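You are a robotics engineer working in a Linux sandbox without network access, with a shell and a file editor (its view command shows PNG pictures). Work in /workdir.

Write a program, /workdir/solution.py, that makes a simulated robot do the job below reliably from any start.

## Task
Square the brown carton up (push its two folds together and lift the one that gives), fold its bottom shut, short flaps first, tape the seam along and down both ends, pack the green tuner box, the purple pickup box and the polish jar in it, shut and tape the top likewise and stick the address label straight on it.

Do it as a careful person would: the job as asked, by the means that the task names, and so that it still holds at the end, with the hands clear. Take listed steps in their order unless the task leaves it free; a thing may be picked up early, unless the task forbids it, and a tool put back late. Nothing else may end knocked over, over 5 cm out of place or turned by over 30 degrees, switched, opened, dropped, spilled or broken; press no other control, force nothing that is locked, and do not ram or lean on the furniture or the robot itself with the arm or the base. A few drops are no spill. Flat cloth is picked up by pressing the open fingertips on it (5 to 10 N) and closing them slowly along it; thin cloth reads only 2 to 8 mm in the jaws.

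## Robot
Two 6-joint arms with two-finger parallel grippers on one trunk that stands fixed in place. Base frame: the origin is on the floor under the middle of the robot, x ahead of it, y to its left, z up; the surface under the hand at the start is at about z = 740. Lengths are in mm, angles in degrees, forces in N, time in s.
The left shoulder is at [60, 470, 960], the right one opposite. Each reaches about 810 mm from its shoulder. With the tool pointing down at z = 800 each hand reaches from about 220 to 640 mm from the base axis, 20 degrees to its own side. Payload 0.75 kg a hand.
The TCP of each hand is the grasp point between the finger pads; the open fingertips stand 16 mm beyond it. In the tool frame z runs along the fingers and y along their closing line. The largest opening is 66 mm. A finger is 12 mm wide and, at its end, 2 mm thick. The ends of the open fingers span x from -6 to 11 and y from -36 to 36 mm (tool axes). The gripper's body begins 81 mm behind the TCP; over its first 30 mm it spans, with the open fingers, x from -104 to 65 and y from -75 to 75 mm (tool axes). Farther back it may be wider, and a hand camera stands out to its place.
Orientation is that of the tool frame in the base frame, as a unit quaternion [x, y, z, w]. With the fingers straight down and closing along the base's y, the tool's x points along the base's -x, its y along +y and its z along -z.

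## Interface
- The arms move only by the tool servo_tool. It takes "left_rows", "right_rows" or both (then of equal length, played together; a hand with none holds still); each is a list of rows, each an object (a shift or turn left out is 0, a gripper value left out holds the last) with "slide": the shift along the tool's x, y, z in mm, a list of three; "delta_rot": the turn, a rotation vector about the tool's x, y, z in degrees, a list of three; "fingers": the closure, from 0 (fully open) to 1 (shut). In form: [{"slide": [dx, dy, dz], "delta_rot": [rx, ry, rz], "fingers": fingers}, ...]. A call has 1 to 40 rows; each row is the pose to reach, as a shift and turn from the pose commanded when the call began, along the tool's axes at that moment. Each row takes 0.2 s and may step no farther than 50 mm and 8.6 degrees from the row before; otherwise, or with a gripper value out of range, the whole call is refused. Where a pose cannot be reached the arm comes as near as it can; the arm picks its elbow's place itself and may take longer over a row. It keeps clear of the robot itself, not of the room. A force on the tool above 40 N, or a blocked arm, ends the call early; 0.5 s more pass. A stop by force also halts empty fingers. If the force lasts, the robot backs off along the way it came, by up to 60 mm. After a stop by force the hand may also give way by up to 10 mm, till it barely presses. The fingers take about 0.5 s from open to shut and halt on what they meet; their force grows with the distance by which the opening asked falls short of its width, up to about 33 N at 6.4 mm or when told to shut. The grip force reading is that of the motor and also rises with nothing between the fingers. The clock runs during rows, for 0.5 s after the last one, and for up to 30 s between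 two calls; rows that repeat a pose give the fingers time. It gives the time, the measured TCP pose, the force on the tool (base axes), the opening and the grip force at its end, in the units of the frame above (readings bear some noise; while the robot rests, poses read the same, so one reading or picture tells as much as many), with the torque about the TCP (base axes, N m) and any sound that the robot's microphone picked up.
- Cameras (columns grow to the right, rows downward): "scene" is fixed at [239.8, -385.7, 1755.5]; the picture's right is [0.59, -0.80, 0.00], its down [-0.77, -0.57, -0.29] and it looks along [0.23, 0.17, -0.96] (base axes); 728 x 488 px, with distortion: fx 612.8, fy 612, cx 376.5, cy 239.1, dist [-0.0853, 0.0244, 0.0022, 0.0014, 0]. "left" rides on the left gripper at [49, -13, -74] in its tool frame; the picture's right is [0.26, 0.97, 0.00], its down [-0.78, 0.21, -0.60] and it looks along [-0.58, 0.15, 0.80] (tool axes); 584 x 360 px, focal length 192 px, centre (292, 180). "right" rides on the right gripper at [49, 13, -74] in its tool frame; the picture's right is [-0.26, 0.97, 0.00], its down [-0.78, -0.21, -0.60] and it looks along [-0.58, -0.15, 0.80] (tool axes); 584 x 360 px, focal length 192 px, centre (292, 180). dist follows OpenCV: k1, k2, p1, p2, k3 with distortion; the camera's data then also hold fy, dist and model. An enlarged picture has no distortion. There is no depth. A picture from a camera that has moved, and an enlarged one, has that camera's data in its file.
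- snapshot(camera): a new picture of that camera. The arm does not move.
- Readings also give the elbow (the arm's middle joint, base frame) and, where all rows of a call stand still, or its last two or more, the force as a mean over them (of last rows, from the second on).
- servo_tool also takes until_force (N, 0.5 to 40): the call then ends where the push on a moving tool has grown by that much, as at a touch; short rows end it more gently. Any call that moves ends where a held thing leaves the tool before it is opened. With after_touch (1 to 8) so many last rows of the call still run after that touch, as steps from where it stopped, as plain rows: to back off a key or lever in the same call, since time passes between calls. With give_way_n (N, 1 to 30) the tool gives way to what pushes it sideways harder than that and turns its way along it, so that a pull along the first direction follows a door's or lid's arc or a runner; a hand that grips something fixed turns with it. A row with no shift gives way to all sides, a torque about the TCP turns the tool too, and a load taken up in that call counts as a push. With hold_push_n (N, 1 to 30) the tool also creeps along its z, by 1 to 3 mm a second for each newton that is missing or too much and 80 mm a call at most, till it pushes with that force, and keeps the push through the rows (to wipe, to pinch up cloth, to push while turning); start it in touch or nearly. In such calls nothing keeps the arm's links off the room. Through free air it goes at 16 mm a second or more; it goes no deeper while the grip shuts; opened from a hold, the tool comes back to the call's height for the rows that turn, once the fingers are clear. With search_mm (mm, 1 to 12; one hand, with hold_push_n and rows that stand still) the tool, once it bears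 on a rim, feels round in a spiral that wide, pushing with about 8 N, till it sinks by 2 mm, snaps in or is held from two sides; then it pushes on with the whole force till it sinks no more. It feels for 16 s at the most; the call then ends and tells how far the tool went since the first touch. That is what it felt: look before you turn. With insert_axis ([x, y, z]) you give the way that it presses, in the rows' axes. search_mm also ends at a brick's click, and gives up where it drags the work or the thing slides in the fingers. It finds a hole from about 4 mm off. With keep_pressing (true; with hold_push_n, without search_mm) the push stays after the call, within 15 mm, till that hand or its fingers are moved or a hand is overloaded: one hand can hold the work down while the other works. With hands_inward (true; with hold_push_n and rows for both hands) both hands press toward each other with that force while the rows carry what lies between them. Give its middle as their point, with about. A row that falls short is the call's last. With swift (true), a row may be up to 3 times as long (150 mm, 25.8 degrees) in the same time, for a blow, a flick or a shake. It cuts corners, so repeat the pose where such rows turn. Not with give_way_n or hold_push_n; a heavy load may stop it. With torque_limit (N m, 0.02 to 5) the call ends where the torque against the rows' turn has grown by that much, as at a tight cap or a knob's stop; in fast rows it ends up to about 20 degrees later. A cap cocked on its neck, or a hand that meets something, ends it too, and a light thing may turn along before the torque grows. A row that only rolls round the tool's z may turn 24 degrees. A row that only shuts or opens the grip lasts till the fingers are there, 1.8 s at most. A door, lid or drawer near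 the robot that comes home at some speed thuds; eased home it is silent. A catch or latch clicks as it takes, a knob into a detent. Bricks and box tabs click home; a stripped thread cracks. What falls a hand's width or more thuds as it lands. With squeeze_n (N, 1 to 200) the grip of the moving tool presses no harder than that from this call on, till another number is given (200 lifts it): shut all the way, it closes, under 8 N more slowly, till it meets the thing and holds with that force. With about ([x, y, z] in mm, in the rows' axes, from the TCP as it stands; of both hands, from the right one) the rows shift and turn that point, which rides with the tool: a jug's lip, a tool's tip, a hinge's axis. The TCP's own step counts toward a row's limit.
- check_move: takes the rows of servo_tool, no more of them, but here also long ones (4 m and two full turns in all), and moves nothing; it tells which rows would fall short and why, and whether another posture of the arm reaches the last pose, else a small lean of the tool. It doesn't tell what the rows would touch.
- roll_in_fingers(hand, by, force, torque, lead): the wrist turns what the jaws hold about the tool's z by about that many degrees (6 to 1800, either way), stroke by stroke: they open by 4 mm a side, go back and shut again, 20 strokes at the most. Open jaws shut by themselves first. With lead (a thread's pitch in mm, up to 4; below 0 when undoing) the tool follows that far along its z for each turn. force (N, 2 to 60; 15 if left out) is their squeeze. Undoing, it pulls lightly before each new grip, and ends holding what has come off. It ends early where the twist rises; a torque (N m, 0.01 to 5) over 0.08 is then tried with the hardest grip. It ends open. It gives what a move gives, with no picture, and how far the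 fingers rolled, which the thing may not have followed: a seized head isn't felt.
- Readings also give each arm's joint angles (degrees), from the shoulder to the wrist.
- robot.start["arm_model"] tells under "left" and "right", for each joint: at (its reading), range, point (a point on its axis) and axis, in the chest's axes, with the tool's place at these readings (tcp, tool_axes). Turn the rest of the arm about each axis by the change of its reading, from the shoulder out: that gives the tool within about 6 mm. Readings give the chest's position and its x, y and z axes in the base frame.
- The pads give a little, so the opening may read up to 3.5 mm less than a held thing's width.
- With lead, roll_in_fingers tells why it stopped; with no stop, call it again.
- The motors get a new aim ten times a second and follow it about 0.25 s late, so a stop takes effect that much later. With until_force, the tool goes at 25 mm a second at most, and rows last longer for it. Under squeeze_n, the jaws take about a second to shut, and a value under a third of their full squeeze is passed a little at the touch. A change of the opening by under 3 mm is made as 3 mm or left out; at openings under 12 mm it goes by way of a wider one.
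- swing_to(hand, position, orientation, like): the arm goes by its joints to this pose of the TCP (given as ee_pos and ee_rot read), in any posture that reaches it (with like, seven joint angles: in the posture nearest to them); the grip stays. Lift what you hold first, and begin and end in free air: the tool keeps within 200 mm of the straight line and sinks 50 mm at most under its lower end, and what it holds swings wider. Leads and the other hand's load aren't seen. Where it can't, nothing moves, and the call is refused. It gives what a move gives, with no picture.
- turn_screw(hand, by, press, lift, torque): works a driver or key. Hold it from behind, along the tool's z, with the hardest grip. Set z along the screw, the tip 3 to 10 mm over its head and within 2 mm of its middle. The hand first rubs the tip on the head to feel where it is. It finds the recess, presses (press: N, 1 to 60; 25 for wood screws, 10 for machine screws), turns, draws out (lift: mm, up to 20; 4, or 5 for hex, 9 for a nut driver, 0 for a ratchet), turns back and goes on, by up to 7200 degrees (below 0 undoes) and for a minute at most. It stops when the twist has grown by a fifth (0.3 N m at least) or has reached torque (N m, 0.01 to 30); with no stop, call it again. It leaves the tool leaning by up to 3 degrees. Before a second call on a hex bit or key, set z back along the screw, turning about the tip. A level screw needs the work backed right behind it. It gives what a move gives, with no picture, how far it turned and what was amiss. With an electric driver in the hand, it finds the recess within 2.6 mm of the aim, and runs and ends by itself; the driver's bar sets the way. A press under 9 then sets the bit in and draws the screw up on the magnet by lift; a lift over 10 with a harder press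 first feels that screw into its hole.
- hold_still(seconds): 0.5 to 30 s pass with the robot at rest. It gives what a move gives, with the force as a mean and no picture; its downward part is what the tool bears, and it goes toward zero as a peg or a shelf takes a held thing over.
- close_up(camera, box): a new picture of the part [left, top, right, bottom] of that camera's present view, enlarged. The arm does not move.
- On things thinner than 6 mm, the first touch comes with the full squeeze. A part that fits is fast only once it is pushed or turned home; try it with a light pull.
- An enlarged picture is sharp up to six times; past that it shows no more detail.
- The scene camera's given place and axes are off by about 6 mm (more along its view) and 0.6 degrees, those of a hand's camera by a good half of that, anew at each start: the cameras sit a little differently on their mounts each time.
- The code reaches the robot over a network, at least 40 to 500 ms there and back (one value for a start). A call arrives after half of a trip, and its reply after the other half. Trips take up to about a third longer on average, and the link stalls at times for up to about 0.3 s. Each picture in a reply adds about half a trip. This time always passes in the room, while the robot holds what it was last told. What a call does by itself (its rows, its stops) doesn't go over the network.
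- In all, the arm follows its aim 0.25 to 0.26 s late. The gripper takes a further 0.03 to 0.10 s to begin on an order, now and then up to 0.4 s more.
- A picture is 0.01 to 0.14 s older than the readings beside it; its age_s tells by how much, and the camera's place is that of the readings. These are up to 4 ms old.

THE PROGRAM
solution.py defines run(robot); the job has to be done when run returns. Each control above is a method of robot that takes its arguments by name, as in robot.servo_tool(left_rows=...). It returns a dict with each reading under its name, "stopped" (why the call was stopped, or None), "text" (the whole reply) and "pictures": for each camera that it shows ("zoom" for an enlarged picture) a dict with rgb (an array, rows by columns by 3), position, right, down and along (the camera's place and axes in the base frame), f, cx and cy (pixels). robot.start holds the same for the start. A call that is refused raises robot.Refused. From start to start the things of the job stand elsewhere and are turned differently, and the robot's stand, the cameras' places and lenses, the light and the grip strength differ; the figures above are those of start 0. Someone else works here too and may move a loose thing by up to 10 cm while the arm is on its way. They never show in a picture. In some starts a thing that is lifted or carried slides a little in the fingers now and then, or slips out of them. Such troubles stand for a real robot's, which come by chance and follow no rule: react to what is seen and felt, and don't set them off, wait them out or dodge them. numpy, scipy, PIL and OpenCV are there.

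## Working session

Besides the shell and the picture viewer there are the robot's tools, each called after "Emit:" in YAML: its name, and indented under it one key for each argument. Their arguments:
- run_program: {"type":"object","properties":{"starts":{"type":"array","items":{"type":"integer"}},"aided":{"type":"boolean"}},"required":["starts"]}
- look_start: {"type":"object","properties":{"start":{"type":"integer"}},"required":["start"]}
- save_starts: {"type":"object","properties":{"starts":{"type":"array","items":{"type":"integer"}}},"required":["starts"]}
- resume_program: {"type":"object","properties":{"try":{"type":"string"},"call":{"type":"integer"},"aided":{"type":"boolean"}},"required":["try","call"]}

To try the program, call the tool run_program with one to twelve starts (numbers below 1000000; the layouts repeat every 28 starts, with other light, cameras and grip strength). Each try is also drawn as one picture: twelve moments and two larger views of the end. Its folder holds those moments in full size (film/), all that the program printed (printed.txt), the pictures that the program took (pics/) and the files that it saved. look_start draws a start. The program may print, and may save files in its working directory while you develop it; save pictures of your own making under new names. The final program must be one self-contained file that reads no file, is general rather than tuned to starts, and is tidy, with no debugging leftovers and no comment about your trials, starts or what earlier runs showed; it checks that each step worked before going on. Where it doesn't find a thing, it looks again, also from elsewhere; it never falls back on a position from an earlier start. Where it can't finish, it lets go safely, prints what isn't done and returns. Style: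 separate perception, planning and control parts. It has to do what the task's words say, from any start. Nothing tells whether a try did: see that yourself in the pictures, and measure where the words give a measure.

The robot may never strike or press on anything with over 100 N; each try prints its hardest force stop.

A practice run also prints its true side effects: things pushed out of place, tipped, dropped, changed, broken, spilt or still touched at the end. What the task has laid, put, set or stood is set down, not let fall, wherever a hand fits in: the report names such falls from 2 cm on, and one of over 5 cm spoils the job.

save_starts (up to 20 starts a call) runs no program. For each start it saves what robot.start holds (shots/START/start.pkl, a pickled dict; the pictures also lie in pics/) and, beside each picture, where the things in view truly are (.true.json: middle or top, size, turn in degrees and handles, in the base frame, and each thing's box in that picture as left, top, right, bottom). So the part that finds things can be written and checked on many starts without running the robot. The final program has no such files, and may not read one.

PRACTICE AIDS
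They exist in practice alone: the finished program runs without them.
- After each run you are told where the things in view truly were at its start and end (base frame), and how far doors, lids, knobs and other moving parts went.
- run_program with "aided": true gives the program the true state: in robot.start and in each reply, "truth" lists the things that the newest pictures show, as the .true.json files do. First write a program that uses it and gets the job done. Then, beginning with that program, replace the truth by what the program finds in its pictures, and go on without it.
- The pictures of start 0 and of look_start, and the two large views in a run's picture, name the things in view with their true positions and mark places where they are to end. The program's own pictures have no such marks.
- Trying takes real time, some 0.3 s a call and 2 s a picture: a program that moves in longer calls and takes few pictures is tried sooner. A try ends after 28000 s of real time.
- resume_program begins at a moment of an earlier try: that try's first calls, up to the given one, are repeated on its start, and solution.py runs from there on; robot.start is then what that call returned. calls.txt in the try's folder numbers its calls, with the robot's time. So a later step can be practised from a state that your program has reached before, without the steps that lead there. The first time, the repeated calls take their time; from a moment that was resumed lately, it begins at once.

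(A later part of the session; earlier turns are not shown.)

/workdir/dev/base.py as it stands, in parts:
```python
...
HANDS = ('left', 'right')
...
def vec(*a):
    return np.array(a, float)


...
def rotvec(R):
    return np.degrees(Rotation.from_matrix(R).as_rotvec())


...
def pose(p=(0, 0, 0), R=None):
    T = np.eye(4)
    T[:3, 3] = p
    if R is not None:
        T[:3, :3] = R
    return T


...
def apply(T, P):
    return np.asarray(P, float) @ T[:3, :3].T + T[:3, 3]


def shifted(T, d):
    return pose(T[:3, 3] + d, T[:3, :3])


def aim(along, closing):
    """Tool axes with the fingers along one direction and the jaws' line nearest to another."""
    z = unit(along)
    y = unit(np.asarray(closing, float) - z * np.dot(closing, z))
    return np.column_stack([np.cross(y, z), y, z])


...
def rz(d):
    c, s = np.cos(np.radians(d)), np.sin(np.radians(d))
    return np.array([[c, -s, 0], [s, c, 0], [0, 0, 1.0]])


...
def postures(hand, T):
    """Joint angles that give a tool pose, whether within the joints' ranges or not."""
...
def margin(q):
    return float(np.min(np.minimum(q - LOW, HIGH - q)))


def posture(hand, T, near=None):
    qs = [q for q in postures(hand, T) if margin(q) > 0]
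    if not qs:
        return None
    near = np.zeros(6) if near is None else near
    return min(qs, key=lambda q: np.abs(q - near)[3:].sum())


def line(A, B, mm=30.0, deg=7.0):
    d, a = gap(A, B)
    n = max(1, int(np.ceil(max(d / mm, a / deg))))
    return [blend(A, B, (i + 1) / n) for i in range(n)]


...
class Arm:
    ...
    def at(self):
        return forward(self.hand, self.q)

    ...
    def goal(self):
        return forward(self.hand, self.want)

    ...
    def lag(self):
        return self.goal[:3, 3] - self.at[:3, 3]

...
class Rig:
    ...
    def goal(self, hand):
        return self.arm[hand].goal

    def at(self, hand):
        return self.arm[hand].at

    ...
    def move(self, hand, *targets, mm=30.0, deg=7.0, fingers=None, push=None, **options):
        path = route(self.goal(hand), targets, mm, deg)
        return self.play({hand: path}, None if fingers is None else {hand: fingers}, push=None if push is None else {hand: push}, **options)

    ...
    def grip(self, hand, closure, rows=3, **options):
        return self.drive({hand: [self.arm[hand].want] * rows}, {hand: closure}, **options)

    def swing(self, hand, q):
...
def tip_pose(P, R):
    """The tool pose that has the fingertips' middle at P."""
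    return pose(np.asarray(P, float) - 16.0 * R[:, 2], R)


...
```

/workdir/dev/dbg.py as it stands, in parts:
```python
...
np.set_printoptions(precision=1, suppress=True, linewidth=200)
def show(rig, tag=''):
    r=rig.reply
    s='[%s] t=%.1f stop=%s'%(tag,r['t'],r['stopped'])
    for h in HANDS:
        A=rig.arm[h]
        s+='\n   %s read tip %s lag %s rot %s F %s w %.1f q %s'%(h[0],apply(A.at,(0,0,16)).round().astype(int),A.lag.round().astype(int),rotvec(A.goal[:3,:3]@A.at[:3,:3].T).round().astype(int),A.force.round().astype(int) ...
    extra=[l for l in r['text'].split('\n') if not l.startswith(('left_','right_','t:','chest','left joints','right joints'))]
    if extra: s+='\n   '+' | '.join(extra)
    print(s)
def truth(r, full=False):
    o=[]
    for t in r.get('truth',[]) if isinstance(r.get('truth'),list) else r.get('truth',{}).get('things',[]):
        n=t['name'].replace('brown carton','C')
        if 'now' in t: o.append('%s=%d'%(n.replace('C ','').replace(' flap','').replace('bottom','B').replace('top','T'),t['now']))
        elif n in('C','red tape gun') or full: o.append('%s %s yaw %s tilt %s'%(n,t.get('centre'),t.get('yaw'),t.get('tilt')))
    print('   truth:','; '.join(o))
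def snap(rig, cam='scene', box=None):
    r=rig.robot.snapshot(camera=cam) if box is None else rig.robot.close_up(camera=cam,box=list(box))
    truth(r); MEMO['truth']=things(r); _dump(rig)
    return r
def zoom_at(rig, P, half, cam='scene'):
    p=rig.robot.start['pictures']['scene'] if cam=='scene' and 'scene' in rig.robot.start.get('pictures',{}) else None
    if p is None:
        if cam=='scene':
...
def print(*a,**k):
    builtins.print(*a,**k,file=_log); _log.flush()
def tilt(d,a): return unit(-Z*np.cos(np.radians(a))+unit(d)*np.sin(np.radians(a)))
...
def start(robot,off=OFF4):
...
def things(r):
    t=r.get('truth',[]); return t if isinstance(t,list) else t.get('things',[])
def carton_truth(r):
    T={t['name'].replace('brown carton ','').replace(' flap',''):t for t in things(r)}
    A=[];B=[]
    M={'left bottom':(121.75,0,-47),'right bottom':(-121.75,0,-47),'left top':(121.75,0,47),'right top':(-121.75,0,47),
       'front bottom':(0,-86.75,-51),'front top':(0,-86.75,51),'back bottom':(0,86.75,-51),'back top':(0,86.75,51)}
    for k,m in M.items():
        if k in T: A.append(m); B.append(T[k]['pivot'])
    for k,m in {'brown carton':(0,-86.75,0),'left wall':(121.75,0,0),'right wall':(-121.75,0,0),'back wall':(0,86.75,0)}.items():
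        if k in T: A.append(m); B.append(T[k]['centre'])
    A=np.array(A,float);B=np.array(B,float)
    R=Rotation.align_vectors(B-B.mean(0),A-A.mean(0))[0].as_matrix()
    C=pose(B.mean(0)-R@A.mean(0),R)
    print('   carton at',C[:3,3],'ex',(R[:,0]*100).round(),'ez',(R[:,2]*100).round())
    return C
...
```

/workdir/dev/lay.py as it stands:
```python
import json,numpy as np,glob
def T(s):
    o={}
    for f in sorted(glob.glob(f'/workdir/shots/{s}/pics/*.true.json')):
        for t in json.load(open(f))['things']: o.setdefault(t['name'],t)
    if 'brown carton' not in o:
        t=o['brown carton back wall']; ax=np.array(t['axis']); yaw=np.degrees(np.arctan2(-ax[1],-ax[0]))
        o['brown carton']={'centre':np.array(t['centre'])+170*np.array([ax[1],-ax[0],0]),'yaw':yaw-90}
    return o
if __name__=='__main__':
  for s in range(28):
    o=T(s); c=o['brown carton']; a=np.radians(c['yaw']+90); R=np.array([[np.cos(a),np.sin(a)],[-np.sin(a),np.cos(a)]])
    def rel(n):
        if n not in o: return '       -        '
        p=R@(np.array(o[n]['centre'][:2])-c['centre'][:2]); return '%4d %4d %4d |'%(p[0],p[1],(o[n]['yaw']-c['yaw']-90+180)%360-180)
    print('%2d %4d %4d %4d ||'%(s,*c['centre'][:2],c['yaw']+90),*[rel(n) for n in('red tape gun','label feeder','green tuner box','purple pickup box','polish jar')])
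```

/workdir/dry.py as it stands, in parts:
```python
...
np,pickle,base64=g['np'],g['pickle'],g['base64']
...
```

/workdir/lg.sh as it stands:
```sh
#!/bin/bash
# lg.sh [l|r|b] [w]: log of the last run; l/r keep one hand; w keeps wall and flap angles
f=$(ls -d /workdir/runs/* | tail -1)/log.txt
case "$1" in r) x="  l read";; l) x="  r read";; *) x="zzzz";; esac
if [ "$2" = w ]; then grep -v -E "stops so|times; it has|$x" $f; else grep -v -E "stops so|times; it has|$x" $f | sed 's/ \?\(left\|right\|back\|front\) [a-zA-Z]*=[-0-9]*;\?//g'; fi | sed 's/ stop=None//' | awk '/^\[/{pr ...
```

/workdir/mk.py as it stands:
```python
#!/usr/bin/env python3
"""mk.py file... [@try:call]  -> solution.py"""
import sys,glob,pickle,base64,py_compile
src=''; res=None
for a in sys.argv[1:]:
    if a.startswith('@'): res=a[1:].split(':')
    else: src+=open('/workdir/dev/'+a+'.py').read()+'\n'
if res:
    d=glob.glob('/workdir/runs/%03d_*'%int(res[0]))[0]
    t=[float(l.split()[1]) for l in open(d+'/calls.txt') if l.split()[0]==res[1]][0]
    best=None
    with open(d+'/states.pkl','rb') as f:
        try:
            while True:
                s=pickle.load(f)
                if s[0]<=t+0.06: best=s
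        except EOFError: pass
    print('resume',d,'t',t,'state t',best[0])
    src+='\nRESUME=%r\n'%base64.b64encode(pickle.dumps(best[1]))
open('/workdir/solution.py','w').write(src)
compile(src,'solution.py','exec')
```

```bash
cd /workdir; cat > dev/bird.py <<'E'
import pickle,json,cv2,numpy as np,sys
def proj(p,P):
    d=P-p['position']; z=d@p['along']; x=d@p['right']/z; y=d@p['down']/z
    k=p.get('dist')
    if k is not None:
        r2=x*x+y*y; s=1+k[0]*r2+k[1]*r2*r2
        x,y=x*s+2*k[2]*x*y+k[3]*(r2+2*x*x),y*s+k[2]*(r2+2*y*y)+2*k[3]*x*y
        z=np.where(r2>1.2,-1,z)
    return np.where(z>0,p['cx']+p['f']*x,-9),np.where(z>0,p['cy']+p.get('fy',p['f'])*y,-9)
ims=[]
for s in range(28):
    d=pickle.load(open('shots/%d/start.pkl'%s,'rb')); T=json.load(open('shots/%d/pics/000_scene.true.json'%s))['things']
    c=[t for t in T if t['name']=='brown carton'][0]; a=np.radians(c['yaw']+90) if c['yaw']<0 else np.radians(c['yaw']-90)
    ex=np.array([np.cos(a),np.sin(a),0]); ey=np.array([-np.sin(a),np.cos(a),0]); o=np.array([*c['centre'][:2],740.])
    k=4.2; u,v=np.meshgrid(np.arange(320),np.arange(190))
    P=o+((330-v*k)[...,None])*ex+((620-u*k)[...,None])*ey
    p=d['pictures']['scene']; mx,my=proj(p,P)
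    im=cv2.remap(p['rgb'][...,::-1].copy(),mx.astype('f4'),my.astype('f4'),1)
    im=np.clip(im*(150/np.percentile(im[im>0],70)),0,255).astype('u1')
    for y in (470,-470):
        q=np.array([60,y,740])-o; cv2.circle(im,(int((620-q@ey)/k),int((330-q@ex)/k)),4,(0,255,0),-1)
    for x in (-180,195): cv2.line(im,(0,int((330-x)/k)),(319,int((330-x)/k)),(255,255,0),1)
    cv2.putText(im,str(s),(2,14),0,0.5,(0,255,255),1); ims.append(im)
cv2.imwrite('tmp/m.jpg',np.vstack([np.hstack(ims[i:i+4]) for i in range(0,28,4)]),[1,85])
E
python3 dev/bird.py
```

```text
Traceback (most recent call last):
  File "/workdir/dev/bird.py", line 13, in <module>
    c=[t for t in T if t['name']=='brown carton'][0]; a=np.radians(c['yaw']+90) if c['yaw']<0 else np.radians(c['yaw']-90)
      ~~~~~~~~~~~~~~~~~~~~~~~~~~~~~~~~~~~~~~~~~~~^^^
IndexError: list index out of range
```

View /workdir/tmp/m.jpg

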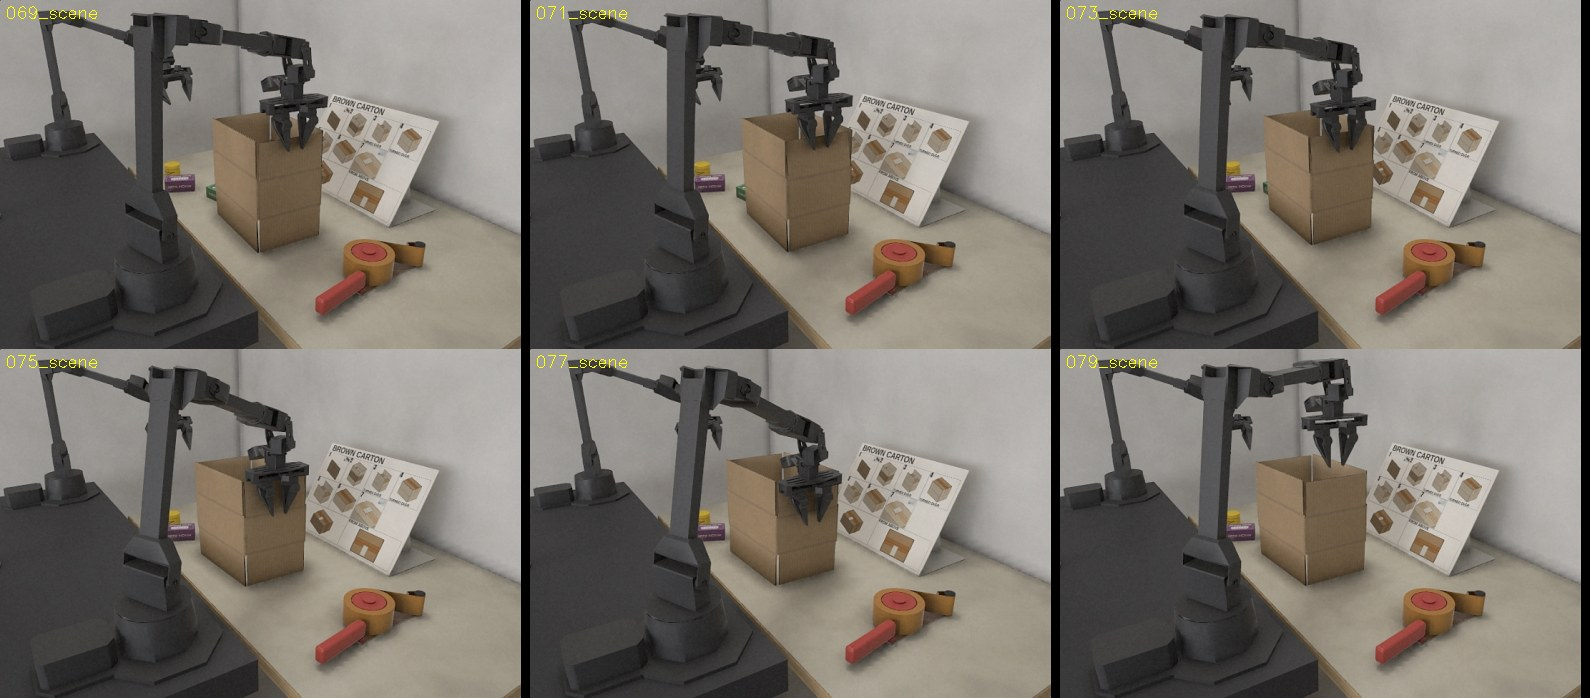

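```bash
cd /workdir; python3 - <<'E'
s=open('dev/bird.py').read()
s=s.replace("""    c=[t for t in T if t['name']=='brown carton'][0]; a=np.radians(c['yaw']+90) if c['yaw']<0 else np.radians(c['yaw']-90)
""","""    c={'centre':L[s][1:3]}; a=np.radians(L[s][3])
""").replace("ims=[]","import subprocess\nL=[[float(x) for x in l.split('||')[0].split()] for l in subprocess.getoutput('python3 dev/lay.py').split('\\n')[:28]]\nims=[]")
open('dev/bird.py','w').write(s)
E
python3 dev/bird.py && echo ok
```

```text
ok
```

View /workdir/tmp/m.jpg

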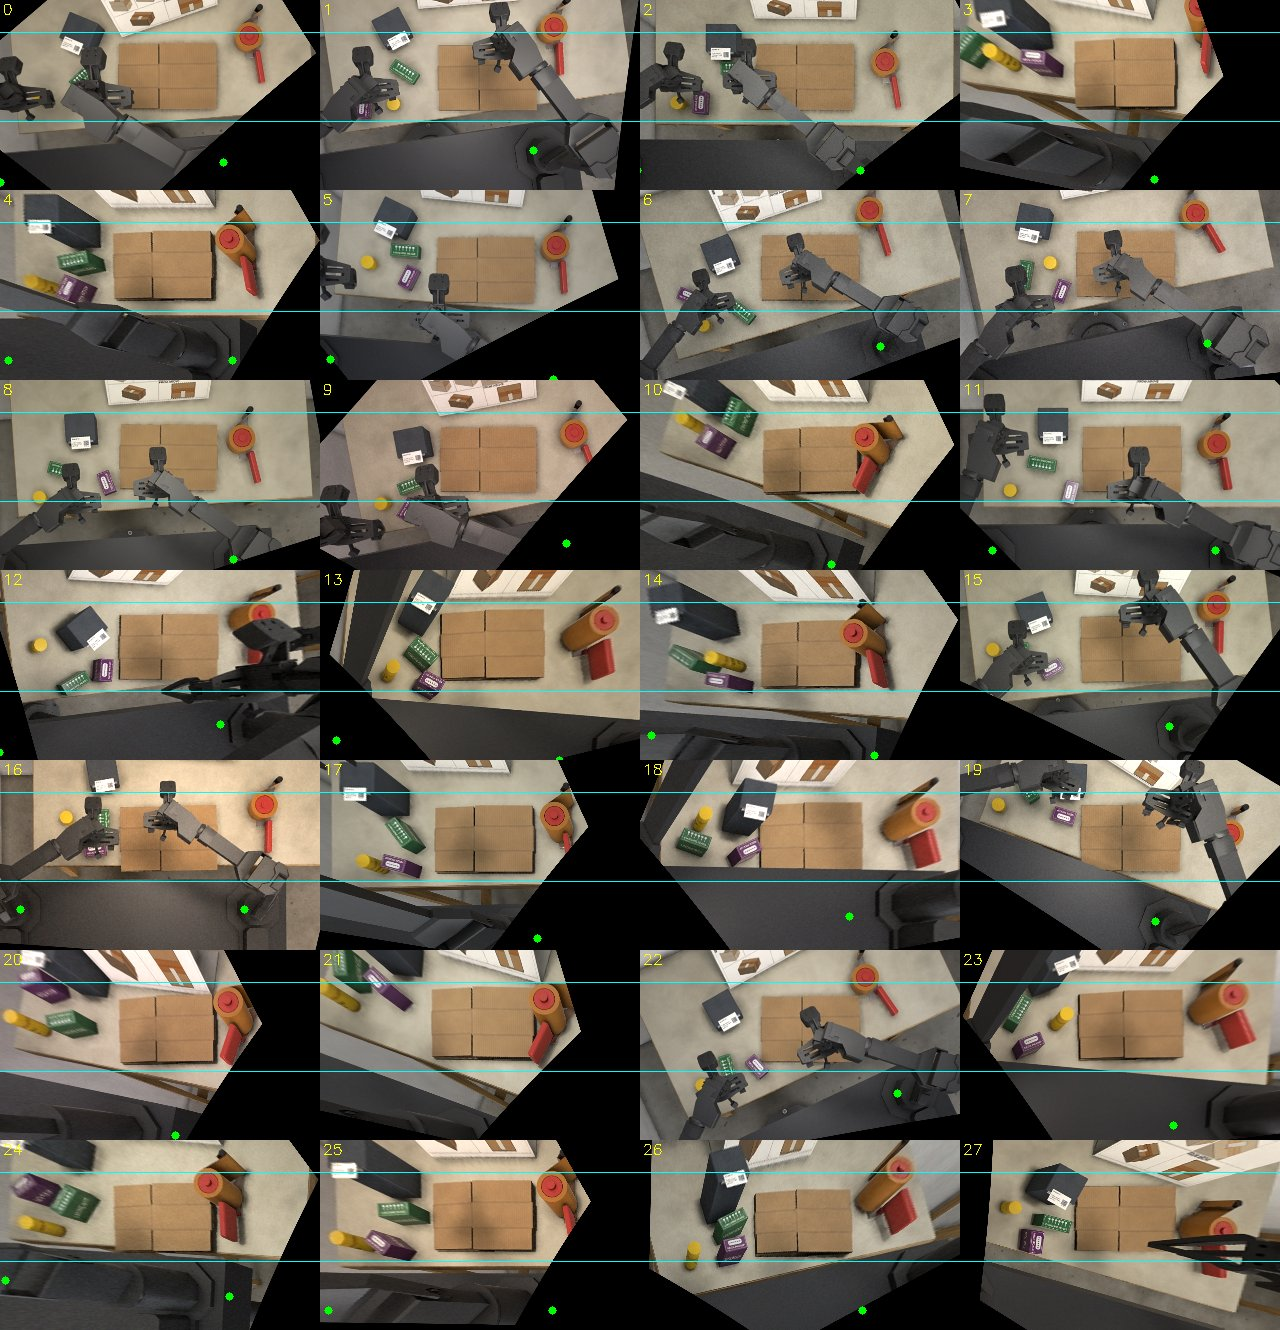

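```bash
cd /workdir; for r in 008 009 010; do echo == $r; sed -n '/^def run/,$p' runs/${r}_start4/solution.py | cut -c1-200 | grep -v RESUME; cat runs/${r}_start4/log.txt 2>/dev/null| grep -v "stops so" | sed 's/ \(left\|right\|back\|front\) [BT]=[-0-9]*;\?//g; s/q \[.*//' | cut -c1-130 | head -42; done
```

```text
== 008
def run(robot):
    rig=Rig(robot); show(rig,'resume')
    RR=aim(tilt(Y,30),-X)
    BOX=(200,120,560,360)
    def at(th,pre=0,R=RR):
        t=np.radians(th); P=vec(465,-237-(170-pre)*np.cos(t),745+(170-pre)*np.sin(t))
        return tip_pose(P,R)
    rig.play({'right':[shifted(at(th,10),(0,0,0)) for th in np.arange(45,75.1,2.5)]}); show(rig,'arc')
    snap(rig,'scene',BOX)
    L=rig.cmd['left']; P=apply(L,(0,0,16))
    rig.move('left',tip_pose(P+(0,0,3),aim(tilt(-Y,42),-X)),deg=3)
    rig.play({'right':[at(th,10) for th in np.arange(77.5,95.1,2.5)]}); show(rig,'arc')
    snap(rig,'scene',BOX)
    T=rig.cmd['right']
    for k in (20,40,70):
        rig.move('right',shifted(T,(0,-k,-k*0.15)),mm=5); show(rig,'back')
        snap(rig,'scene',BOX)
[resume] t=16.9 stop=None
   l read [454.4  20.9 763.6] cmd-read [0. 0. 0.] rot [0. 0. 0.] F [-1.9  1.5  1. ] w 66.0 
   r read [ 451.  -368.3  880.8] cmd-read [0. 0. 0.] rot [0. 0. 0.] F [-4.2 -0.7  3.2] w 66.0 
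   2.25 times; it has an f, cx and cy of its own
[arc] t=20.3 stop=None
   l read [462.8  30.2 763.8] cmd-read [-8.4 -9.3 -0.2] rot [-0.3 -0.4 -1.5] F [1.1 9.  3.4] w 66.0 
   r read [ 465.  -295.   918.2] cmd-read [ 0.   8.6 -4.8] rot [0.4 0.1 0.6] F [-13.3 -13.7  17.5] w 66.0 
   truth: C [470.0, -110.0, 742.0] yaw -85.0 tilt 0; left wall=72; right wall=72; back wall=108;
[arc] t=24.4 stop=None
   l read [461.1  24.3 773.9] cmd-read [-6.5 -1.3 -8.9] rot [0.  1.3 0.5] F [ 6.3 -0.9  8.2] w 65.8 
   r read [ 464.7 -230.9  927.5] cmd-read [ 0.3 -0.2 -9.3] rot [-0.7 -0.1  1.1] F [-9.6 -6.4 10.5] w 66.0 
   truth: C [483.0, -119.0, 742.0] yaw -87.0 tilt 0; left wall=96; right wall=96; back wall=83;
[back] t=26.4 stop=None
   l read [461.   24.1 774. ] cmd-read [-6.4 -1.1 -9. ] rot [0.1 1.4 0.4] F [ 5.3 -0.2  7.3] w 66.0 
   r read [ 466.  -239.8  927.8] cmd-read [ -1.  -11.3 -12.6] rot [-1.5  0.2  1.1] F [ 3.9  4.3 19.2] w 66.0 
   truth: C [483.0, -119.0, 742.0] yaw -87.0 tilt 0; left wall=93; right wall=93; back wall=86;
[back] t=28.5 stop=None
   l read [460.9  24.1 774. ] cmd-read [-6.3 -1.1 -9. ] rot [0.1 1.4 0.4] F [ 4.6 -0.8  5.2] w 66.0 
   r read [ 467.4 -263.5  927.2] cmd-read [ -2.4  -7.6 -15. ] rot [-1.5  0.5  1.4] F [ 2.6 -0.4 22.5] w 66.0 
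   truth: C [483.0, -119.0, 742.0] yaw -87.0 tilt 0; left wall=85; right wall=85; back wall=94;
[back] t=30.9 stop=None
   l read [460.8  24.1 774.1] cmd-read [-6.2 -1.1 -9.1] rot [0.1 1.4 0.4] F [4.4 0.1 7.8] w 66.0 
   r read [ 470.3 -300.5  919.1] cmd-read [ -5.3  -0.6 -11.4] rot [-0.5  1.2  1.1] F [ 4.2 -2.8 14.2] w 65.8 
   truth: C [482.0, -117.0, 742.0] yaw -86.0 tilt 0; left wall=71; right wall=71; back wall=108;
== 009
def run(robot):
    rig=Rig(robot); show(rig,'resume')
    RR=aim(tilt(Y,30),-X)
    BOX=(200,120,560,360)
    L=rig.cmd['left']
    rig.move('left',shifted(L,(0,20,30)),shifted(L,(-40,200,200)))
    T=rig.cmd['right']
    P0=apply(T,(0,0,16))
    for th in (110,122):
        t=np.radians(th); dy=-170*np.cos(t)-18; dz=170*np.sin(t)-169
        T2=shifted(T,(0,dy,dz))
        rig.move('right',T2,mm=5); show(rig,'over')
        snap(rig,'scene',BOX)
    rig.move('right',shifted(T,(0,-18,0)),mm=5)
    rig.move('right',shifted(T,(0,-18,50)),mm=5); show(rig,'up')
    snap(rig,'scene',BOX)
    rig.take(robot.hold_still(seconds=20)); snap(rig,'scene',BOX)
[resume] t=24.6 stop=None
   l read [461.3  24.3 774. ] cmd-read [0. 0. 0.] rot [0. 0. 0.] F [ 6.1 -1.1  7.7] w 65.8 
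   r read [ 464.5 -230.3  927.3] cmd-read [0. 0. 0.] rot [0. 0. 0.] F [-11.6  -4.8  11.1] w 66.0 
   2.00 times; it has an f, cx and cy of its own
[over] t=30.2 stop=None
   l read [418.8 221.4 962.6] cmd-read [ 2.5  2.9 11.4] rot [ 0.  -1.9 -0.1] F [ 8.7 -3.2 -3.3] w 66.0 
   r read [ 461.9 -191.   907.8] cmd-read [ 2.6  0.8 10.2] rot [ 0.9 -0.4 -1.1] F [-7.2 -3.8  2.2] w 66.0 
   truth: C [481.0, -99.0, 742.0] yaw -88.0 tilt 0; right wall=106; back wall=74; left wall=106;
[over] t=32.8 stop=None
   l read [418.5 221.7 962.7] cmd-read [ 2.8  2.6 11.3] rot [ 0.  -1.8 -0.3] F [ 8.2 -2.8 -3.1] w 66.0 
   r read [ 463.3 -164.6  890.1] cmd-read [ 1.2  6.4 12.4] rot [ 1.3 -0.6 -0.7] F [-11.4  -9.4   1.4] w 66.0 
   truth: C [472.0, -85.0, 744.0] yaw -91.0 tilt 1; right wall=113; back wall=66; left wall=113;
[up] t=40.5 stop=None
   l read [418.2 222.3 963.1] cmd-read [ 3.1  2.  10.9] rot [ 0.1 -1.8 -0.2] F [ 4.8 -2.3 -3. ] w 66.0 
   r read [ 462.9 -248.9  948. ] cmd-read [ 1.6  0.6 29.3] rot [ 1.7 -2.6 -1.2] F [-0.8 -0.6 -7.9] w 66.0 
   truth: C [475.0, -69.0, 742.0] yaw -87.0 tilt 0; back wall=130; right wall=49; left wall=49;
   truth: C [475.0, -69.0, 742.0] yaw -87.0 tilt 0; back wall=130; right wall=49; left wall=49;
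== 010
def run(robot):
    rig=start(robot); show(rig,'resume')
    BOX=(200,120,560,360)
    L=rig.cmd['left']; R=rig.cmd['right']
    rig.both(shifted(L,(-30,-150,-6)),shifted(R,(-30,-150,-8)),mm=8); show(rig,'slid')
    snap(rig,'scene',BOX)
    L=rig.cmd['left']
    rig.move('left',shifted(L,(0,20,30)),shifted(L,(0,100,130)),shifted(L,(-40,350,250)))
    T=shifted(rig.cmd['right'],(0,0,-3))
    def at(th):
        t=np.radians(th); return shifted(T,(0,-170*np.cos(t)-18,170*np.sin(t)-169))
    a=96
    for b in (115,135,155,172):
        rig.play({'right':[at(th) for th in np.linspace(a,b,8)]}); show(rig,'over'); a=b
        snap(rig,'scene',BOX)
    rig.play({'right':[shifted(at(th),(0,0,8)) for th in np.linspace(172,100,20)]}); show(rig,'back')
    snap(rig,'scene',BOX)
    rig.move('right',shifted(T,(0,0,60)),mm=5); show(rig,'up')
    snap(rig,'scene',BOX)

[resume] t=24.6 stop=None
   l read [461.3  24.3 774. ] cmd-read [0. 0. 0.] rot [0. 0. 0.] F [ 6.1 -1.1  7.7] w 65.8 
   r read [ 464.5 -230.3  927.3] cmd-read [0. 0. 0.] rot [0. 0. 0.] F [-11.6  -4.8  11.1] w 66.0 
   2.00 times; it has an f, cx and cy of its own
[slid] t=29.6 stop=None
   l read [ 444.9 -115.   774.9] cmd-read [-13.6 -10.7  -6.9] rot [-0.1  0.4 -1. ] F [-13.6  27.2  14. ] w 66.0 
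   r read [ 446.7 -373.4  927.2] cmd-read [-12.2  -6.9  -7.9] rot [-0.9  1.6  0.6] F [10.6  0.8 21.3] w 65.8 
   truth: C [470.0, -264.0, 743.0] yaw -88.0 tilt 1; left wall=97; right wall=97; back wall=82;
[over] t=36.3 stop=None
   l read [ 389.4  224.8 1008.6] cmd-read [ 1.9 -0.5  9.4] rot [ 0.3 -2.1 -0.5] F [ 9.2 -4.3 -1.1] w 66.0 
   r read [ 440.1 -329.9  897.1] cmd-read [-5.6  3.4  4.3] rot [ 0.8  0.7 -1.3] F [ 2.7 -1.1  6.1] w 66.0 
   truth: C [466.0, -272.0, 742.0] yaw -89.0 tilt 0; right wall=119; back wall=61; left wall=119;
[over] t=39.0 stop=None
   l read [ 389.   225.1 1008.6] cmd-read [ 2.3 -0.8  9.4] rot [ 0.3 -2.1 -0.5] F [ 7.5 -3.4 -0.5] w 66.0 
   r read [ 440.7 -283.8  870.3] cmd-read [-6.2  5.7 -2.8] rot [ 0.3  0.9 -0.7] F [-3.3 -8.  18. ] w 66.0 
   truth: C [468.0, -261.0, 742.0] yaw -89.0 tilt 0; right wall=135; back wall=45; left wall=135;
[over] t=41.1 stop=stopped in row 6 (right hand): the force on the tool passed its limit at 40 N (the readings are from after the 
   l read [ 388.7  225.  1009. ] cmd-read [ 2.6 -0.7  9. ] rot [ 0.3 -2.  -0.5] F [ 0.1 -0.2 -0.6] w 66.0 
   r read [ 446.1 -264.9  870.7] cmd-read [0. 0. 0.] rot [0. 0. 0.] F [-1.2  0.8 -1. ] w 66.0 
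   truth: C [474.0, -240.0, 742.0] yaw -89.0 tilt 0; right wall=134; back wall=45; left wall=134;
```

```bash
cd /workdir; cat > dev/e6.py <<'E'
def item(r,name):
    t=[t for t in things(r) if t['name'].startswith(name)][0]
    return pose(t['centre'],rz(t['yaw']))
def down(hand,p,yaw,near):
    """tool-down pose with the tool's x along +-yaw, whichever suits"""
    c=[]
    for k in (0,180):
        T=pose(p,rz(yaw+k)@aim(-Z,Y)); q=postures(hand,T)
        if q and margin(q[0])>0: c.append((abs(q[0][5]-near),k,T))
    return min(c)[2]
def carry(rig,hand,P,to,turn=0):
    yaw=np.degrees(np.arctan2(P[1,0],P[0,0]))
    T=down(hand,(*P[:2,3],766),yaw,20); G=pose((*to,767),rz(turn)@T[:3,:3])
    rig.move(hand,shifted(T,(0,0,110)),fingers=0); rig.move(hand,T,mm=15); rig.grip(hand,1); show(rig,'gripped')
    rig.move(hand,shifted(T,(0,0,70)),shifted(G,(0,0,70))); rig.move(hand,G,mm=12); rig.grip(hand,0); rig.move(hand,shifted(G,(0,0,110)))
def edge(th):
    s,c=np.sin(np.radians(th)),np.cos(np.radians(th))
    return vec(0,-120-170*c-3.5*s,6+170*s)
def pusher(F,th,pre=0,d=None):
    t=np.interp(th,(0,45,90),(10,10,-28)); d=np.interp(th,(2,20,45),(8,14,20)) if d is None else d
    R=aim(tilt(Y,t),-X)
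    return F@pose(edge(th)+(0,pre,0)-R@vec(-6-0.33*d,0,16-d),R)
def run(robot):
    rig=start(robot); r=snap(rig); F=pose((445,-115,740))
    rig.swing('left',posture('left',pose((380,200,950),aim(-Z,Y))))
    rig.swing('right',posture('right',shifted(pusher(F,2,-12),(0,0,130))))
    carry(rig,'left',item(r,'green'),(450,340)); carry(rig,'left',item(r,'purple'),(335,350)); snap(rig)
    L=F@tip_pose((0,131,1),aim(tilt(-Y,42),Y))
    print(postures('left',L))
    rig.move('left',shifted(L,(0,0,120)),fingers=1); rig.move('left',shifted(L,(0,0,25))); show(rig,'l above')
    rig.move('left',shifted(L,(0,0,-12)),mm=3,until_force=4); show(rig,'l touch')
    rig.move('right',shifted(pusher(F,2,-12),(0,0,25)),fingers=0); show(rig,'r above')
    rig.move('right',shifted(pusher(F,2,-12),(0,0,-12)),mm=3,until_force=4); show(rig,'r touch'); snap(rig)
E
./mk.py base dbg e6 && ./dry.py l | tail -8
```

```text
[gripped] t=13.0 	   l read tip [443 105 755]  22.0 q [ 44  48  70   0  61 -35]
[gripped] t=27.4 	   l read tip [331 124 752]  22.0 q [52 34 99  0 46 27]
[array([38.8, 51. , 81. , 62.4, 36. , -9.9]), array([  38.8,   51. ,   81. , -117.6,  -36. ,  170.1])]	[l above] t=40.2 
   l read tip [447  12 775]  22.0 q [39 47 81 60 37 -6]	[l touch] t=43.6 
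   l read tip [449  10 740]  22.0 q [ 39  52  80  64  35 -12]	[r above] t=45.2 
   l read tip [449  10 740]  22.0 q [ 39  52  80  64  35 -12]	[r touch] t=48.6 
   l read tip [449  10 740]  22.0 q [ 39  52  80  64  35 -12]	
dry ok
```

Emit:
run_program:
  starts: [4]
  aided: true

```text
start 4: the program ran to its end; ended at 47 s after 24 calls; force stops 0; side effects: none; picture: runs/024_start4/film.png
truly, at the start (base frame, mm): brown carton middle [445.0, -115.0, 742.0], turned -90.0 degrees; green tuner box middle [444.0, 108.0, 757.0], turned 102.0 degrees; brown carton inside top [400.0, -115.0, 828.0], turned -90.0 degrees; purple pickup box middle [332.0, 126.0, 759.0], turned 155.0 degrees; polish jar middle [353.0, 249.0, 761.0], turned -56.0 degrees; address label middle [516.0, 125.0, 815.0], turned -90.0 degrees; label feeder middle [576.0, 125.0, 777.0], turned -90.0 degrees; brown carton left bottom flap middle [355.0, -80.0, 749.0], turned to 0.0 degrees (shut 90.0, open 0.0); brown carton front bottom flap middle [351.0, -115.0, 742.0], turned to 0.0 degrees (shut 90.0, open 0.0); brown carton back bottom flap middle [351.0, -285.0, 752.0], turned to 0.0 degrees (shut 90.0, open 0.0); brown carton left wall middle [445.0, -80.0, 749.0], turned to 2.0 degrees (shut 90.0, open 0.0); brown carton back wall middle [445.0, -285.0, 752.0], turned to 178.0 degrees (shut 90.0, open 0.0); brown carton right bottom flap middle [355.0, -320.0, 745.0], turned to -0.0 degrees (shut 90.0, open 0.0); brown carton right wall middle [445.0, -320.0, 745.0], turned to 2.0 degrees (shut 90.0, open 0.0); brown carton left top flap middle [535.0, -80.0, 749.0], turned to 0.0 degrees (shut 90.0, open 0.0); brown carton front top flap middle [539.0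, -115.0, 742.0], turned to 0.0 degrees (shut 90.0, open 0.0)
truly, at the end (base frame, mm): brown carton middle [445.0, -115.0, 742.0], turned -90.0 degrees; green tuner box middle [441.0, 341.0, 757.0], turned 103.0 degrees; brown carton inside top [400.0, -115.0, 828.0], turned -90.0 degrees; purple pickup box middle [333.0, 351.0, 759.0], turned 156.0 degrees; polish jar middle [353.0, 249.0, 761.0], turned -56.0 degrees; address label middle [516.0, 125.0, 815.0], turned -90.0 degrees; brown carton right wall middle [445.0, -320.0, 745.0], turned to 2.0 degrees (shut 90.0, open 0.0); brown carton left wall middle [445.0, -80.0, 749.0], turned to 2.0 degrees (shut 90.0, open 0.0); red tape gun middle [464.0, -541.0, 769.0], turned 10.0 degrees; brown carton left bottom flap middle [355.0, -80.0, 749.0], turned to 0.0 degrees (shut 90.0, open 0.0); brown carton right top flap middle [535.0, -320.0, 745.0], turned to -0.0 degrees (shut 90.0, open 0.0); brown carton right bottom flap middle [355.0, -320.0, 745.0], turned to -0.0 degrees (shut 90.0, open 0.0); brown carton back wall middle [445.0, -285.0, 752.0], turned to 178.0 degrees (shut 90.0, open 0.0); brown carton left top flap middle [535.0, -80.0, 749.0], turned to 0.0 degrees (shut 90.0, open 0.0); label feeder middle [576.0, 125.0, 777.0], turned -90.0 degrees; brown carton front bottom flap middle [351.0, -115.0, 742.0], turned to 0.0 degrees (shut 90.0, open 0.0)
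truly, parts that move: brown carton left bottom flap turns from 90 (shut) to 0 (open) degrees: 0 at the start, 0 to 0 on the way, 0 at the end; brown carton front bottom flap turns from 90 (shut) to 0 (open) degrees: 0 at the start, 0 to 0 on the way, 0 at the end; brown carton back bottom flap turns from 90 (shut) to 0 (open) degrees: 0 at the start, 0 to 0 on the way, 0 at the end; brown carton left wall turns from 90 (shut) to 0 (open) degrees: 2 at the start, 2 to 2 on the way, 2 at the end; brown carton back wall turns from 90 (shut) to 0 (open) degrees: 178 at the start, 178 to 178 on the way, 178 at the end; brown carton right bottom flap turns from 90 (shut) to 0 (open) degrees: -0 at the start, -0 to -0 on the way, -0 at the end; brown carton right wall turns from 90 (shut) to 0 (open) degrees: 2 at the start, 2 to 2 on the way, 2 at the end; brown carton left top flap turns from 90 (shut) to 0 (open) degrees: 0 at the start, 0 to 0 on the way, 0 at the end
```

```bash
cd /workdir; ./lg.sh b | cut -c1-210; tail -3 $(ls -d runs/* | tail -1)/calls.txt | cut -c1-100
```

```text
   truth: C [445.0, -115.0, 742.0] yaw -90.0 tilt 0;
[gripped] t=11.1   l read tip [442 107 751] lag [ 2  1 -1] rot [0 0 0] F [-2  2  6] w 49.5 q [ 44  49  71   0  61 -35]
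   r read tip [ 444 -424  871] lag [1 0 1] rot [0 0 0] F [0 0 4] w 66.0 q [  1  13 108  12  60 -95]
[gripped] t=25.5   l read tip [330 125 750] lag [2 1 0] rot [0 0 0] F [0 0 6] w 51.4 q [52 35 99  0 47 27]
   r read tip [ 442 -425  869] lag [2 1 4] rot [ 0 -1  0] F [-2  0  2] w 66.0 q [  1  14 108  12  60 -95]
   truth: C [445.0, -115.0, 742.0] yaw -90.0 tilt 0; red tape gun [464.0, -541.0, 769.0] yaw 10.0 tilt 0;
[array([38.8, 51. , 81. , 62.4, 36. , -9.9]), array([  38.8,   51. ,   81. , -117.6,  -36. ,  170.1])][l above] t=38.4   l read tip [444  16 766] lag [1 0 0] rot [0 0 0] F [-7  6  4] w 0.0 q [39 48 82 60 37 -6]
   r read tip [ 443 -425  868] lag [2 1 4] rot [ 0 -1  0] F [-1  0  2] w 66.0 q [  1  14 108  12  60 -95]
[l touch] t=41.4 stop=stopped in row 12 (left hand): the force on the tool changed by as much as was asked; the commanded pose now lies on the row's line, as far along as the tool got   l read tip [444  14 742]
   r read tip [ 442 -425  868] lag [3 1 4] rot [ 0 -1  0] F [-5  0 -2] w 66.0 q [  1  14 108  12  60 -95]
   stopped in row 12 (left hand): the force on the tool changed by as much as was asked; the commanded pose now lies on the row's line, as far along as the tool got
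[r above] t=42.9   l read tip [445  14 742] lag [-1  0  0] rot [0 0 0] F [10 -8 -2] w 0.0 q [ 39  51  81  62  36 -11]
   r read tip [ 446 -425  770] lag [-1  1 -3] rot [0 0 0] F [3 0 5] w 66.0 q [   1   26  112   15   43 -100]
[r touch] t=46.2 stop=stopped in row 13 (right hand): the force on the tool changed by as much as was asked; the commanded pose now lies on the row's line, as far along as the tool got   l read tip [445  14 742
   r read tip [ 446 -425  740] lag [0 0 0] rot [0 0 0] F [ 1 -1  2] w 66.0 q [   1   30  112   16   38 -101]
   stopped in row 13 (right hand): the force on the tool changed by as much as was asked; the commanded pose now lies on the row's line, as far along as the tool got
   truth: C [445.0, -115.0, 742.0] yaw -90.0 tilt 0; red tape gun [464.0, -541.0, 769.0] yaw 10.0 tilt 0;
22 42.9 s servo_tool
23 46.2 s servo_tool
24 46.4 s snapshot
```

```bash
cd /workdir; python3 - <<'E'
s=open('dev/e6.py').read()
open('dev/sq.py','w').write(s[:s.index('def run')])
s=open('dev/dbg.py').read()
s=s.replace("    s='[%s] t=%.1f stop=%s'%(tag,r['t'],r['stopped'])\n    for h in HANDS:","    s='[%s] t=%.0f'%(tag,r['t'])+(' STOP '+r['stopped'][11:75] if r['stopped'] else '')\n    for h in hands or HANDS:")
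s=s.replace("def show(rig, tag=''):","def show(rig, tag='', *hands):")
s=s.replace("if not l.startswith(('left_',","if not l.startswith(('stopped','left_',")
s=s.replace("s+='\\n   %s read tip %s lag %s rot %s F %s w %.1f q %s'%(h[0],apply(A.at,(0,0,16)).round().astype(int),A.lag.round().astype(int),rotvec(A.goal[:3,:3]@A.at[:3,:3].T).round().astype(int),A.force.round().astype(int),A.width,A.q.round().astype(int))",
 "s+=' | %s %s lag %s rot %s F %s w %.0f'%(h[0].upper(),I(apply(A.at,(0,0,16))),I(A.lag),I(rotvec(A.goal[:3,:3]@A.at[:3,:3].T)),I(A.force),A.width)+(' q '+I(A.q) if margin(A.q)<15 else '')")
s=s.replace("def show(","def I(v): return ','.join('%d'%round(x) for x in v)\ndef show(")
a=s.index("def truth("); b=s.index("def snap(")
s=s[:a]+'''def truth(r, full=False):
    o=[]; fl={}
    for t in things(r):
        n=t['name'].replace('brown carton','C')
        if 'now' in t: fl[n]=t['now']
        elif n in('C','red tape gun') or full or n not in KNOWN: o.append('%s %s y%s t%s'%(n.split()[-1],I(t.get('centre',t.get('top',[]))),t.get('yaw'),t.get('tilt')))
    g=lambda n: '%d'%fl[n] if n in fl else '-'
    o.append('wall '+(g('C right wall') if 'C right wall' in fl else g('C left wall')))
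    for e in ('bottom','top'):
        v=[g('C %s %s flap'%(k,e)) for k in ('left','right','front','back')]
        if any(x not in '-0' for x in v): o.append(e[0].upper()+'lrfb '+','.join(v))
    print('     ~','; '.join(o))
KNOWN=('green tuner box','purple pickup box','polish jar','address label','label feeder','C inside')
'''+s[b:]
s=s.replace("print('   carton at',C[:3,3],'ex',(R[:,0]*100).round(),'ez',(R[:,2]*100).round())","print('     carton',I(C[:3,3]),'ex',I(R[:,0]*100),'ez',I(R[:,2]*100))")
open('dev/dbg.py','w').write(s)
E
cat > lg.sh <<'E'
#!/bin/bash
d=$(ls -d /workdir/runs/* | tail -1)
grep -v -E "stops so|times; it has" $d/log.txt | awk '/^     /{sub(/^ +/," ");printf "%s",$0;next}{printf "\n%s",$0}' | cut -c1-${1:-260}; echo; grep -v '^$' $d/printed.txt | tail -${2:-4} | cut -c1-200; tail -1 $d/calls.txt | cut -c1-60
E
cat > dev/e6.py <<'E'
def run(robot):
    rig=start(robot); F=pose((445,-115,740))
    L=F@tip_pose((0,131,2),aim(tilt(-Y,42),Y))
    rig.move('left',L,push=-5*Z); 
    rig.move('right',shifted(pusher(F,2,-8),(0,0,2))); show(rig,'ready')
    rig.move('right',shifted(pusher(F,2,25),(0,0,2)),mm=3,until_force=8); show(rig,'met'); snap(rig)
    pre=(rig.at('right')[1,3]-pusher(F,2,0)[1,3]); print('pre',pre)
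    for th in (2,4,6,8,11,15,20,30,45):
        rig.move('right',pusher(F,th,pre+3),mm=4); show(rig,'th %d'%th); snap(rig)
E
./mk.py base dbg sq e6 @24:24 && ./dry.py | tail -8
```

```text
resume /workdir/runs/024_start4 t 46.4 state t 46.2
dry ok
```

Emit:
resume_program:
  try: "024_start4"
  call: 24
  aided: true

```text
start 4: the program ran to its end; ended at 68 s after 22 calls; force stops 0; side effects: none; picture: runs/025_start4/film.png
truly, at the start (base frame, mm): brown carton middle [445.0, -115.0, 742.0], turned -90.0 degrees; green tuner box middle [444.0, 108.0, 757.0], turned 102.0 degrees; brown carton inside top [400.0, -115.0, 828.0], turned -90.0 degrees; purple pickup box middle [332.0, 126.0, 759.0], turned 155.0 degrees; polish jar middle [353.0, 249.0, 761.0], turned -56.0 degrees; address label middle [516.0, 125.0, 815.0], turned -90.0 degrees; label feeder middle [576.0, 125.0, 777.0], turned -90.0 degrees; brown carton left bottom flap middle [355.0, -80.0, 749.0], turned to 0.0 degrees (shut 90.0, open 0.0); brown carton front bottom flap middle [351.0, -115.0, 742.0], turned to 0.0 degrees (shut 90.0, open 0.0); brown carton back bottom flap middle [351.0, -285.0, 752.0], turned to 0.0 degrees (shut 90.0, open 0.0); brown carton left wall middle [445.0, -80.0, 749.0], turned to 2.0 degrees (shut 90.0, open 0.0); brown carton back wall middle [445.0, -285.0, 752.0], turned to 178.0 degrees (shut 90.0, open 0.0); brown carton right bottom flap middle [355.0, -320.0, 745.0], turned to -0.0 degrees (shut 90.0, open 0.0); brown carton right wall middle [445.0, -320.0, 745.0], turned to 2.0 degrees (shut 90.0, open 0.0); brown carton left top flap middle [535.0, -80.0, 749.0], turned to 0.0 degrees (shut 90.0, open 0.0); brown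 carton front top flap middle [539.0, -115.0, 742.0], turned to 0.0 degrees (shut 90.0, open 0.0)
truly, at the end (base frame, mm): brown carton middle [448.0, -107.0, 742.0], turned -91.0 degrees; green tuner box middle [441.0, 341.0, 757.0], turned 103.0 degrees; brown carton inside top [403.0, -106.0, 828.0], turned -91.0 degrees; purple pickup box middle [333.0, 351.0, 759.0], turned 156.0 degrees; polish jar middle [353.0, 249.0, 761.0], turned -56.0 degrees; address label middle [516.0, 125.0, 815.0], turned -90.0 degrees; brown carton left wall middle [449.0, -72.0, 749.0], turned to 2.0 degrees (shut 90.0, open 0.0); brown carton right wall middle [444.0, -312.0, 745.0], turned to 2.0 degrees (shut 90.0, open 0.0); brown carton back wall middle [444.0, -277.0, 752.0], turned to 178.0 degrees (shut 90.0, open 0.0); brown carton left bottom flap middle [359.0, -70.0, 749.0], turned to 0.0 degrees (shut 90.0, open 0.0); brown carton left top flap middle [539.0, -74.0, 749.0], turned to 0.0 degrees (shut 90.0, open 0.0); brown carton right top flap middle [534.0, -314.0, 745.0], turned to -0.0 degrees (shut 90.0, open 0.0); brown carton right bottom flap middle [354.0, -310.0, 745.0], turned to -0.0 degrees (shut 90.0, open 0.0); brown carton back top flap middle [538.0, -279.0, 752.0], turned to 0.0 degrees (shut 90.0, open 0.0); brown carton back bottom flap middle [351.0, -275.0, 752.0], turned to 0.0 degrees (shut 90.0, open 0.0); label feeder middle [576.0, 125.0, 777.0], turned -90.0 degrees
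truly, parts that move: brown carton left bottom flap turns from 90 (shut) to 0 (open) degrees: 0 at the start, 0 to 0 on the way, 0 at the end; brown carton front bottom flap turns from 90 (shut) to 0 (open) degrees: 0 at the start, 0 to 0 on the way, 0 at the end; brown carton back bottom flap turns from 90 (shut) to 0 (open) degrees: 0 at the start, 0 to 0 on the way, 0 at the end; brown carton left wall turns from 90 (shut) to 0 (open) degrees: 2 at the start, 2 to 2 on the way, 2 at the end; brown carton back wall turns from 90 (shut) to 0 (open) degrees: 178 at the start, 178 to 178 on the way, 178 at the end; brown carton right bottom flap turns from 90 (shut) to 0 (open) degrees: -0 at the start, -0 to -0 on the way, -0 at the end; brown carton right wall turns from 90 (shut) to 0 (open) degrees: 2 at the start, 2 to 2 on the way, 2 at the end; brown carton left top flap turns from 90 (shut) to 0 (open) degrees: 0 at the start, 0 to 0 on the way, 0 at the end
```

```bash
cd /workdir; ./lg.sh
```

```text
[ready] t=48 | L 447,18,747 lag -2,-2,-5 rot 0,1,0 F 11,-8,-8 w 0 | R 448,-421,750 lag -3,1,-5 rot 0,1,0 F 6,-1,-8 w 66
[met] t=51 | L 447,18,747 lag -2,-2,-5 rot 0,1,0 F 9,-7,-7 w 0 | R 450,-387,753 lag -5,0,-8 rot 0,2,0 F -5,-2,0 w 66 ~ C 447,-107,743 y-91.0 t1; gun 464,-541,769 y10.0 t0; wall 2
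pre 24.67323101532753
[th 2] t=53 | L 447,18,747 lag -2,-2,-5 rot 0,1,0 F 8,-6,-7 w 0 | R 450,-385,752 lag -4,0,-9 rot 0,1,0 F -8,-1,4 w 66 ~ C 447,-107,744 y-91.0 t1; gun 464,-541,769 y10.0 t0; wall 2
[th 4] t=54 | L 447,18,747 lag -2,-2,-5 rot 0,1,0 F 7,-6,-6 w 0 | R 448,-384,754 lag -3,0,-6 rot 0,1,0 F -1,0,-7 w 66 ~ C 448,-107,742 y-91.0 t0; gun 464,-541,769 y10.0 t0; wall 2
[th 6] t=56 | L 447,18,747 lag -2,-2,-5 rot 0,1,0 F 6,-6,-6 w 0 | R 450,-383,760 lag -5,-1,-7 rot 0,1,-1 F 2,0,-8 w 66 ~ C 448,-107,742 y-91.0 t0; gun 464,-541,769 y10.0 t0; wall 2
[th 8] t=57 | L 447,18,749 lag -2,-2,-7 rot 0,1,0 F 7,-5,-6 w 0 | R 448,-383,764 lag -3,-1,-5 rot 0,1,-1 F -3,-1,-9 w 66 ~ C 448,-107,742 y-91.0 t0; gun 464,-541,769 y10.0 t0; wall 2
[th 11] t=58 | L 447,18,749 lag -2,-2,-7 rot 0,1,0 F 6,-5,-6 w 0 | R 449,-382,771 lag -4,0,-6 rot 0,1,-1 F 0,-1,-8 w 66 ~ C 448,-107,742 y-91.0 t0; gun 464,-541,769 y10.0 t0; wall 2
[th 15] t=60 | L 448,18,749 lag -3,-2,-7 rot 0,1,-1 F 5,-4,-6 w 0 | R 448,-381,782 lag -3,0,-6 rot 0,1,0 F -2,-1,-8 w 66 ~ C 448,-107,742 y-91.0 t0; gun 464,-541,769 y10.0 t0; wall 2
[th 20] t=62 | L 448,18,749 lag -2,-3,-7 rot 0,1,-1 F 6,-4,-5 w 0 | R 447,-376,795 lag -2,0,-6 rot 0,1,0 F -2,-1,-9 w 66 ~ C 448,-107,742 y-91.0 t0; wall 2
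[th 30] t=64 | L 448,18,750 lag -3,-2,-8 rot 0,1,-1 F 5,-4,-5 w 0 | R 446,-365,818 lag -1,0,-5 rot 0,1,0 F -1,-1,-8 w 66 ~ C 448,-107,742 y-91.0 t0; wall 2
[th 45] t=68 | L 448,18,750 lag -3,-2,-8 rot 0,1,-1 F 4,-4,-5 w 0 | R 445,-339,850 lag 0,0,-5 rot 0,1,0 F -1,0,-8 w 66 ~ C 448,-107,742 y-91.0 t0; wall 2

46 67.8 s snapshot
```

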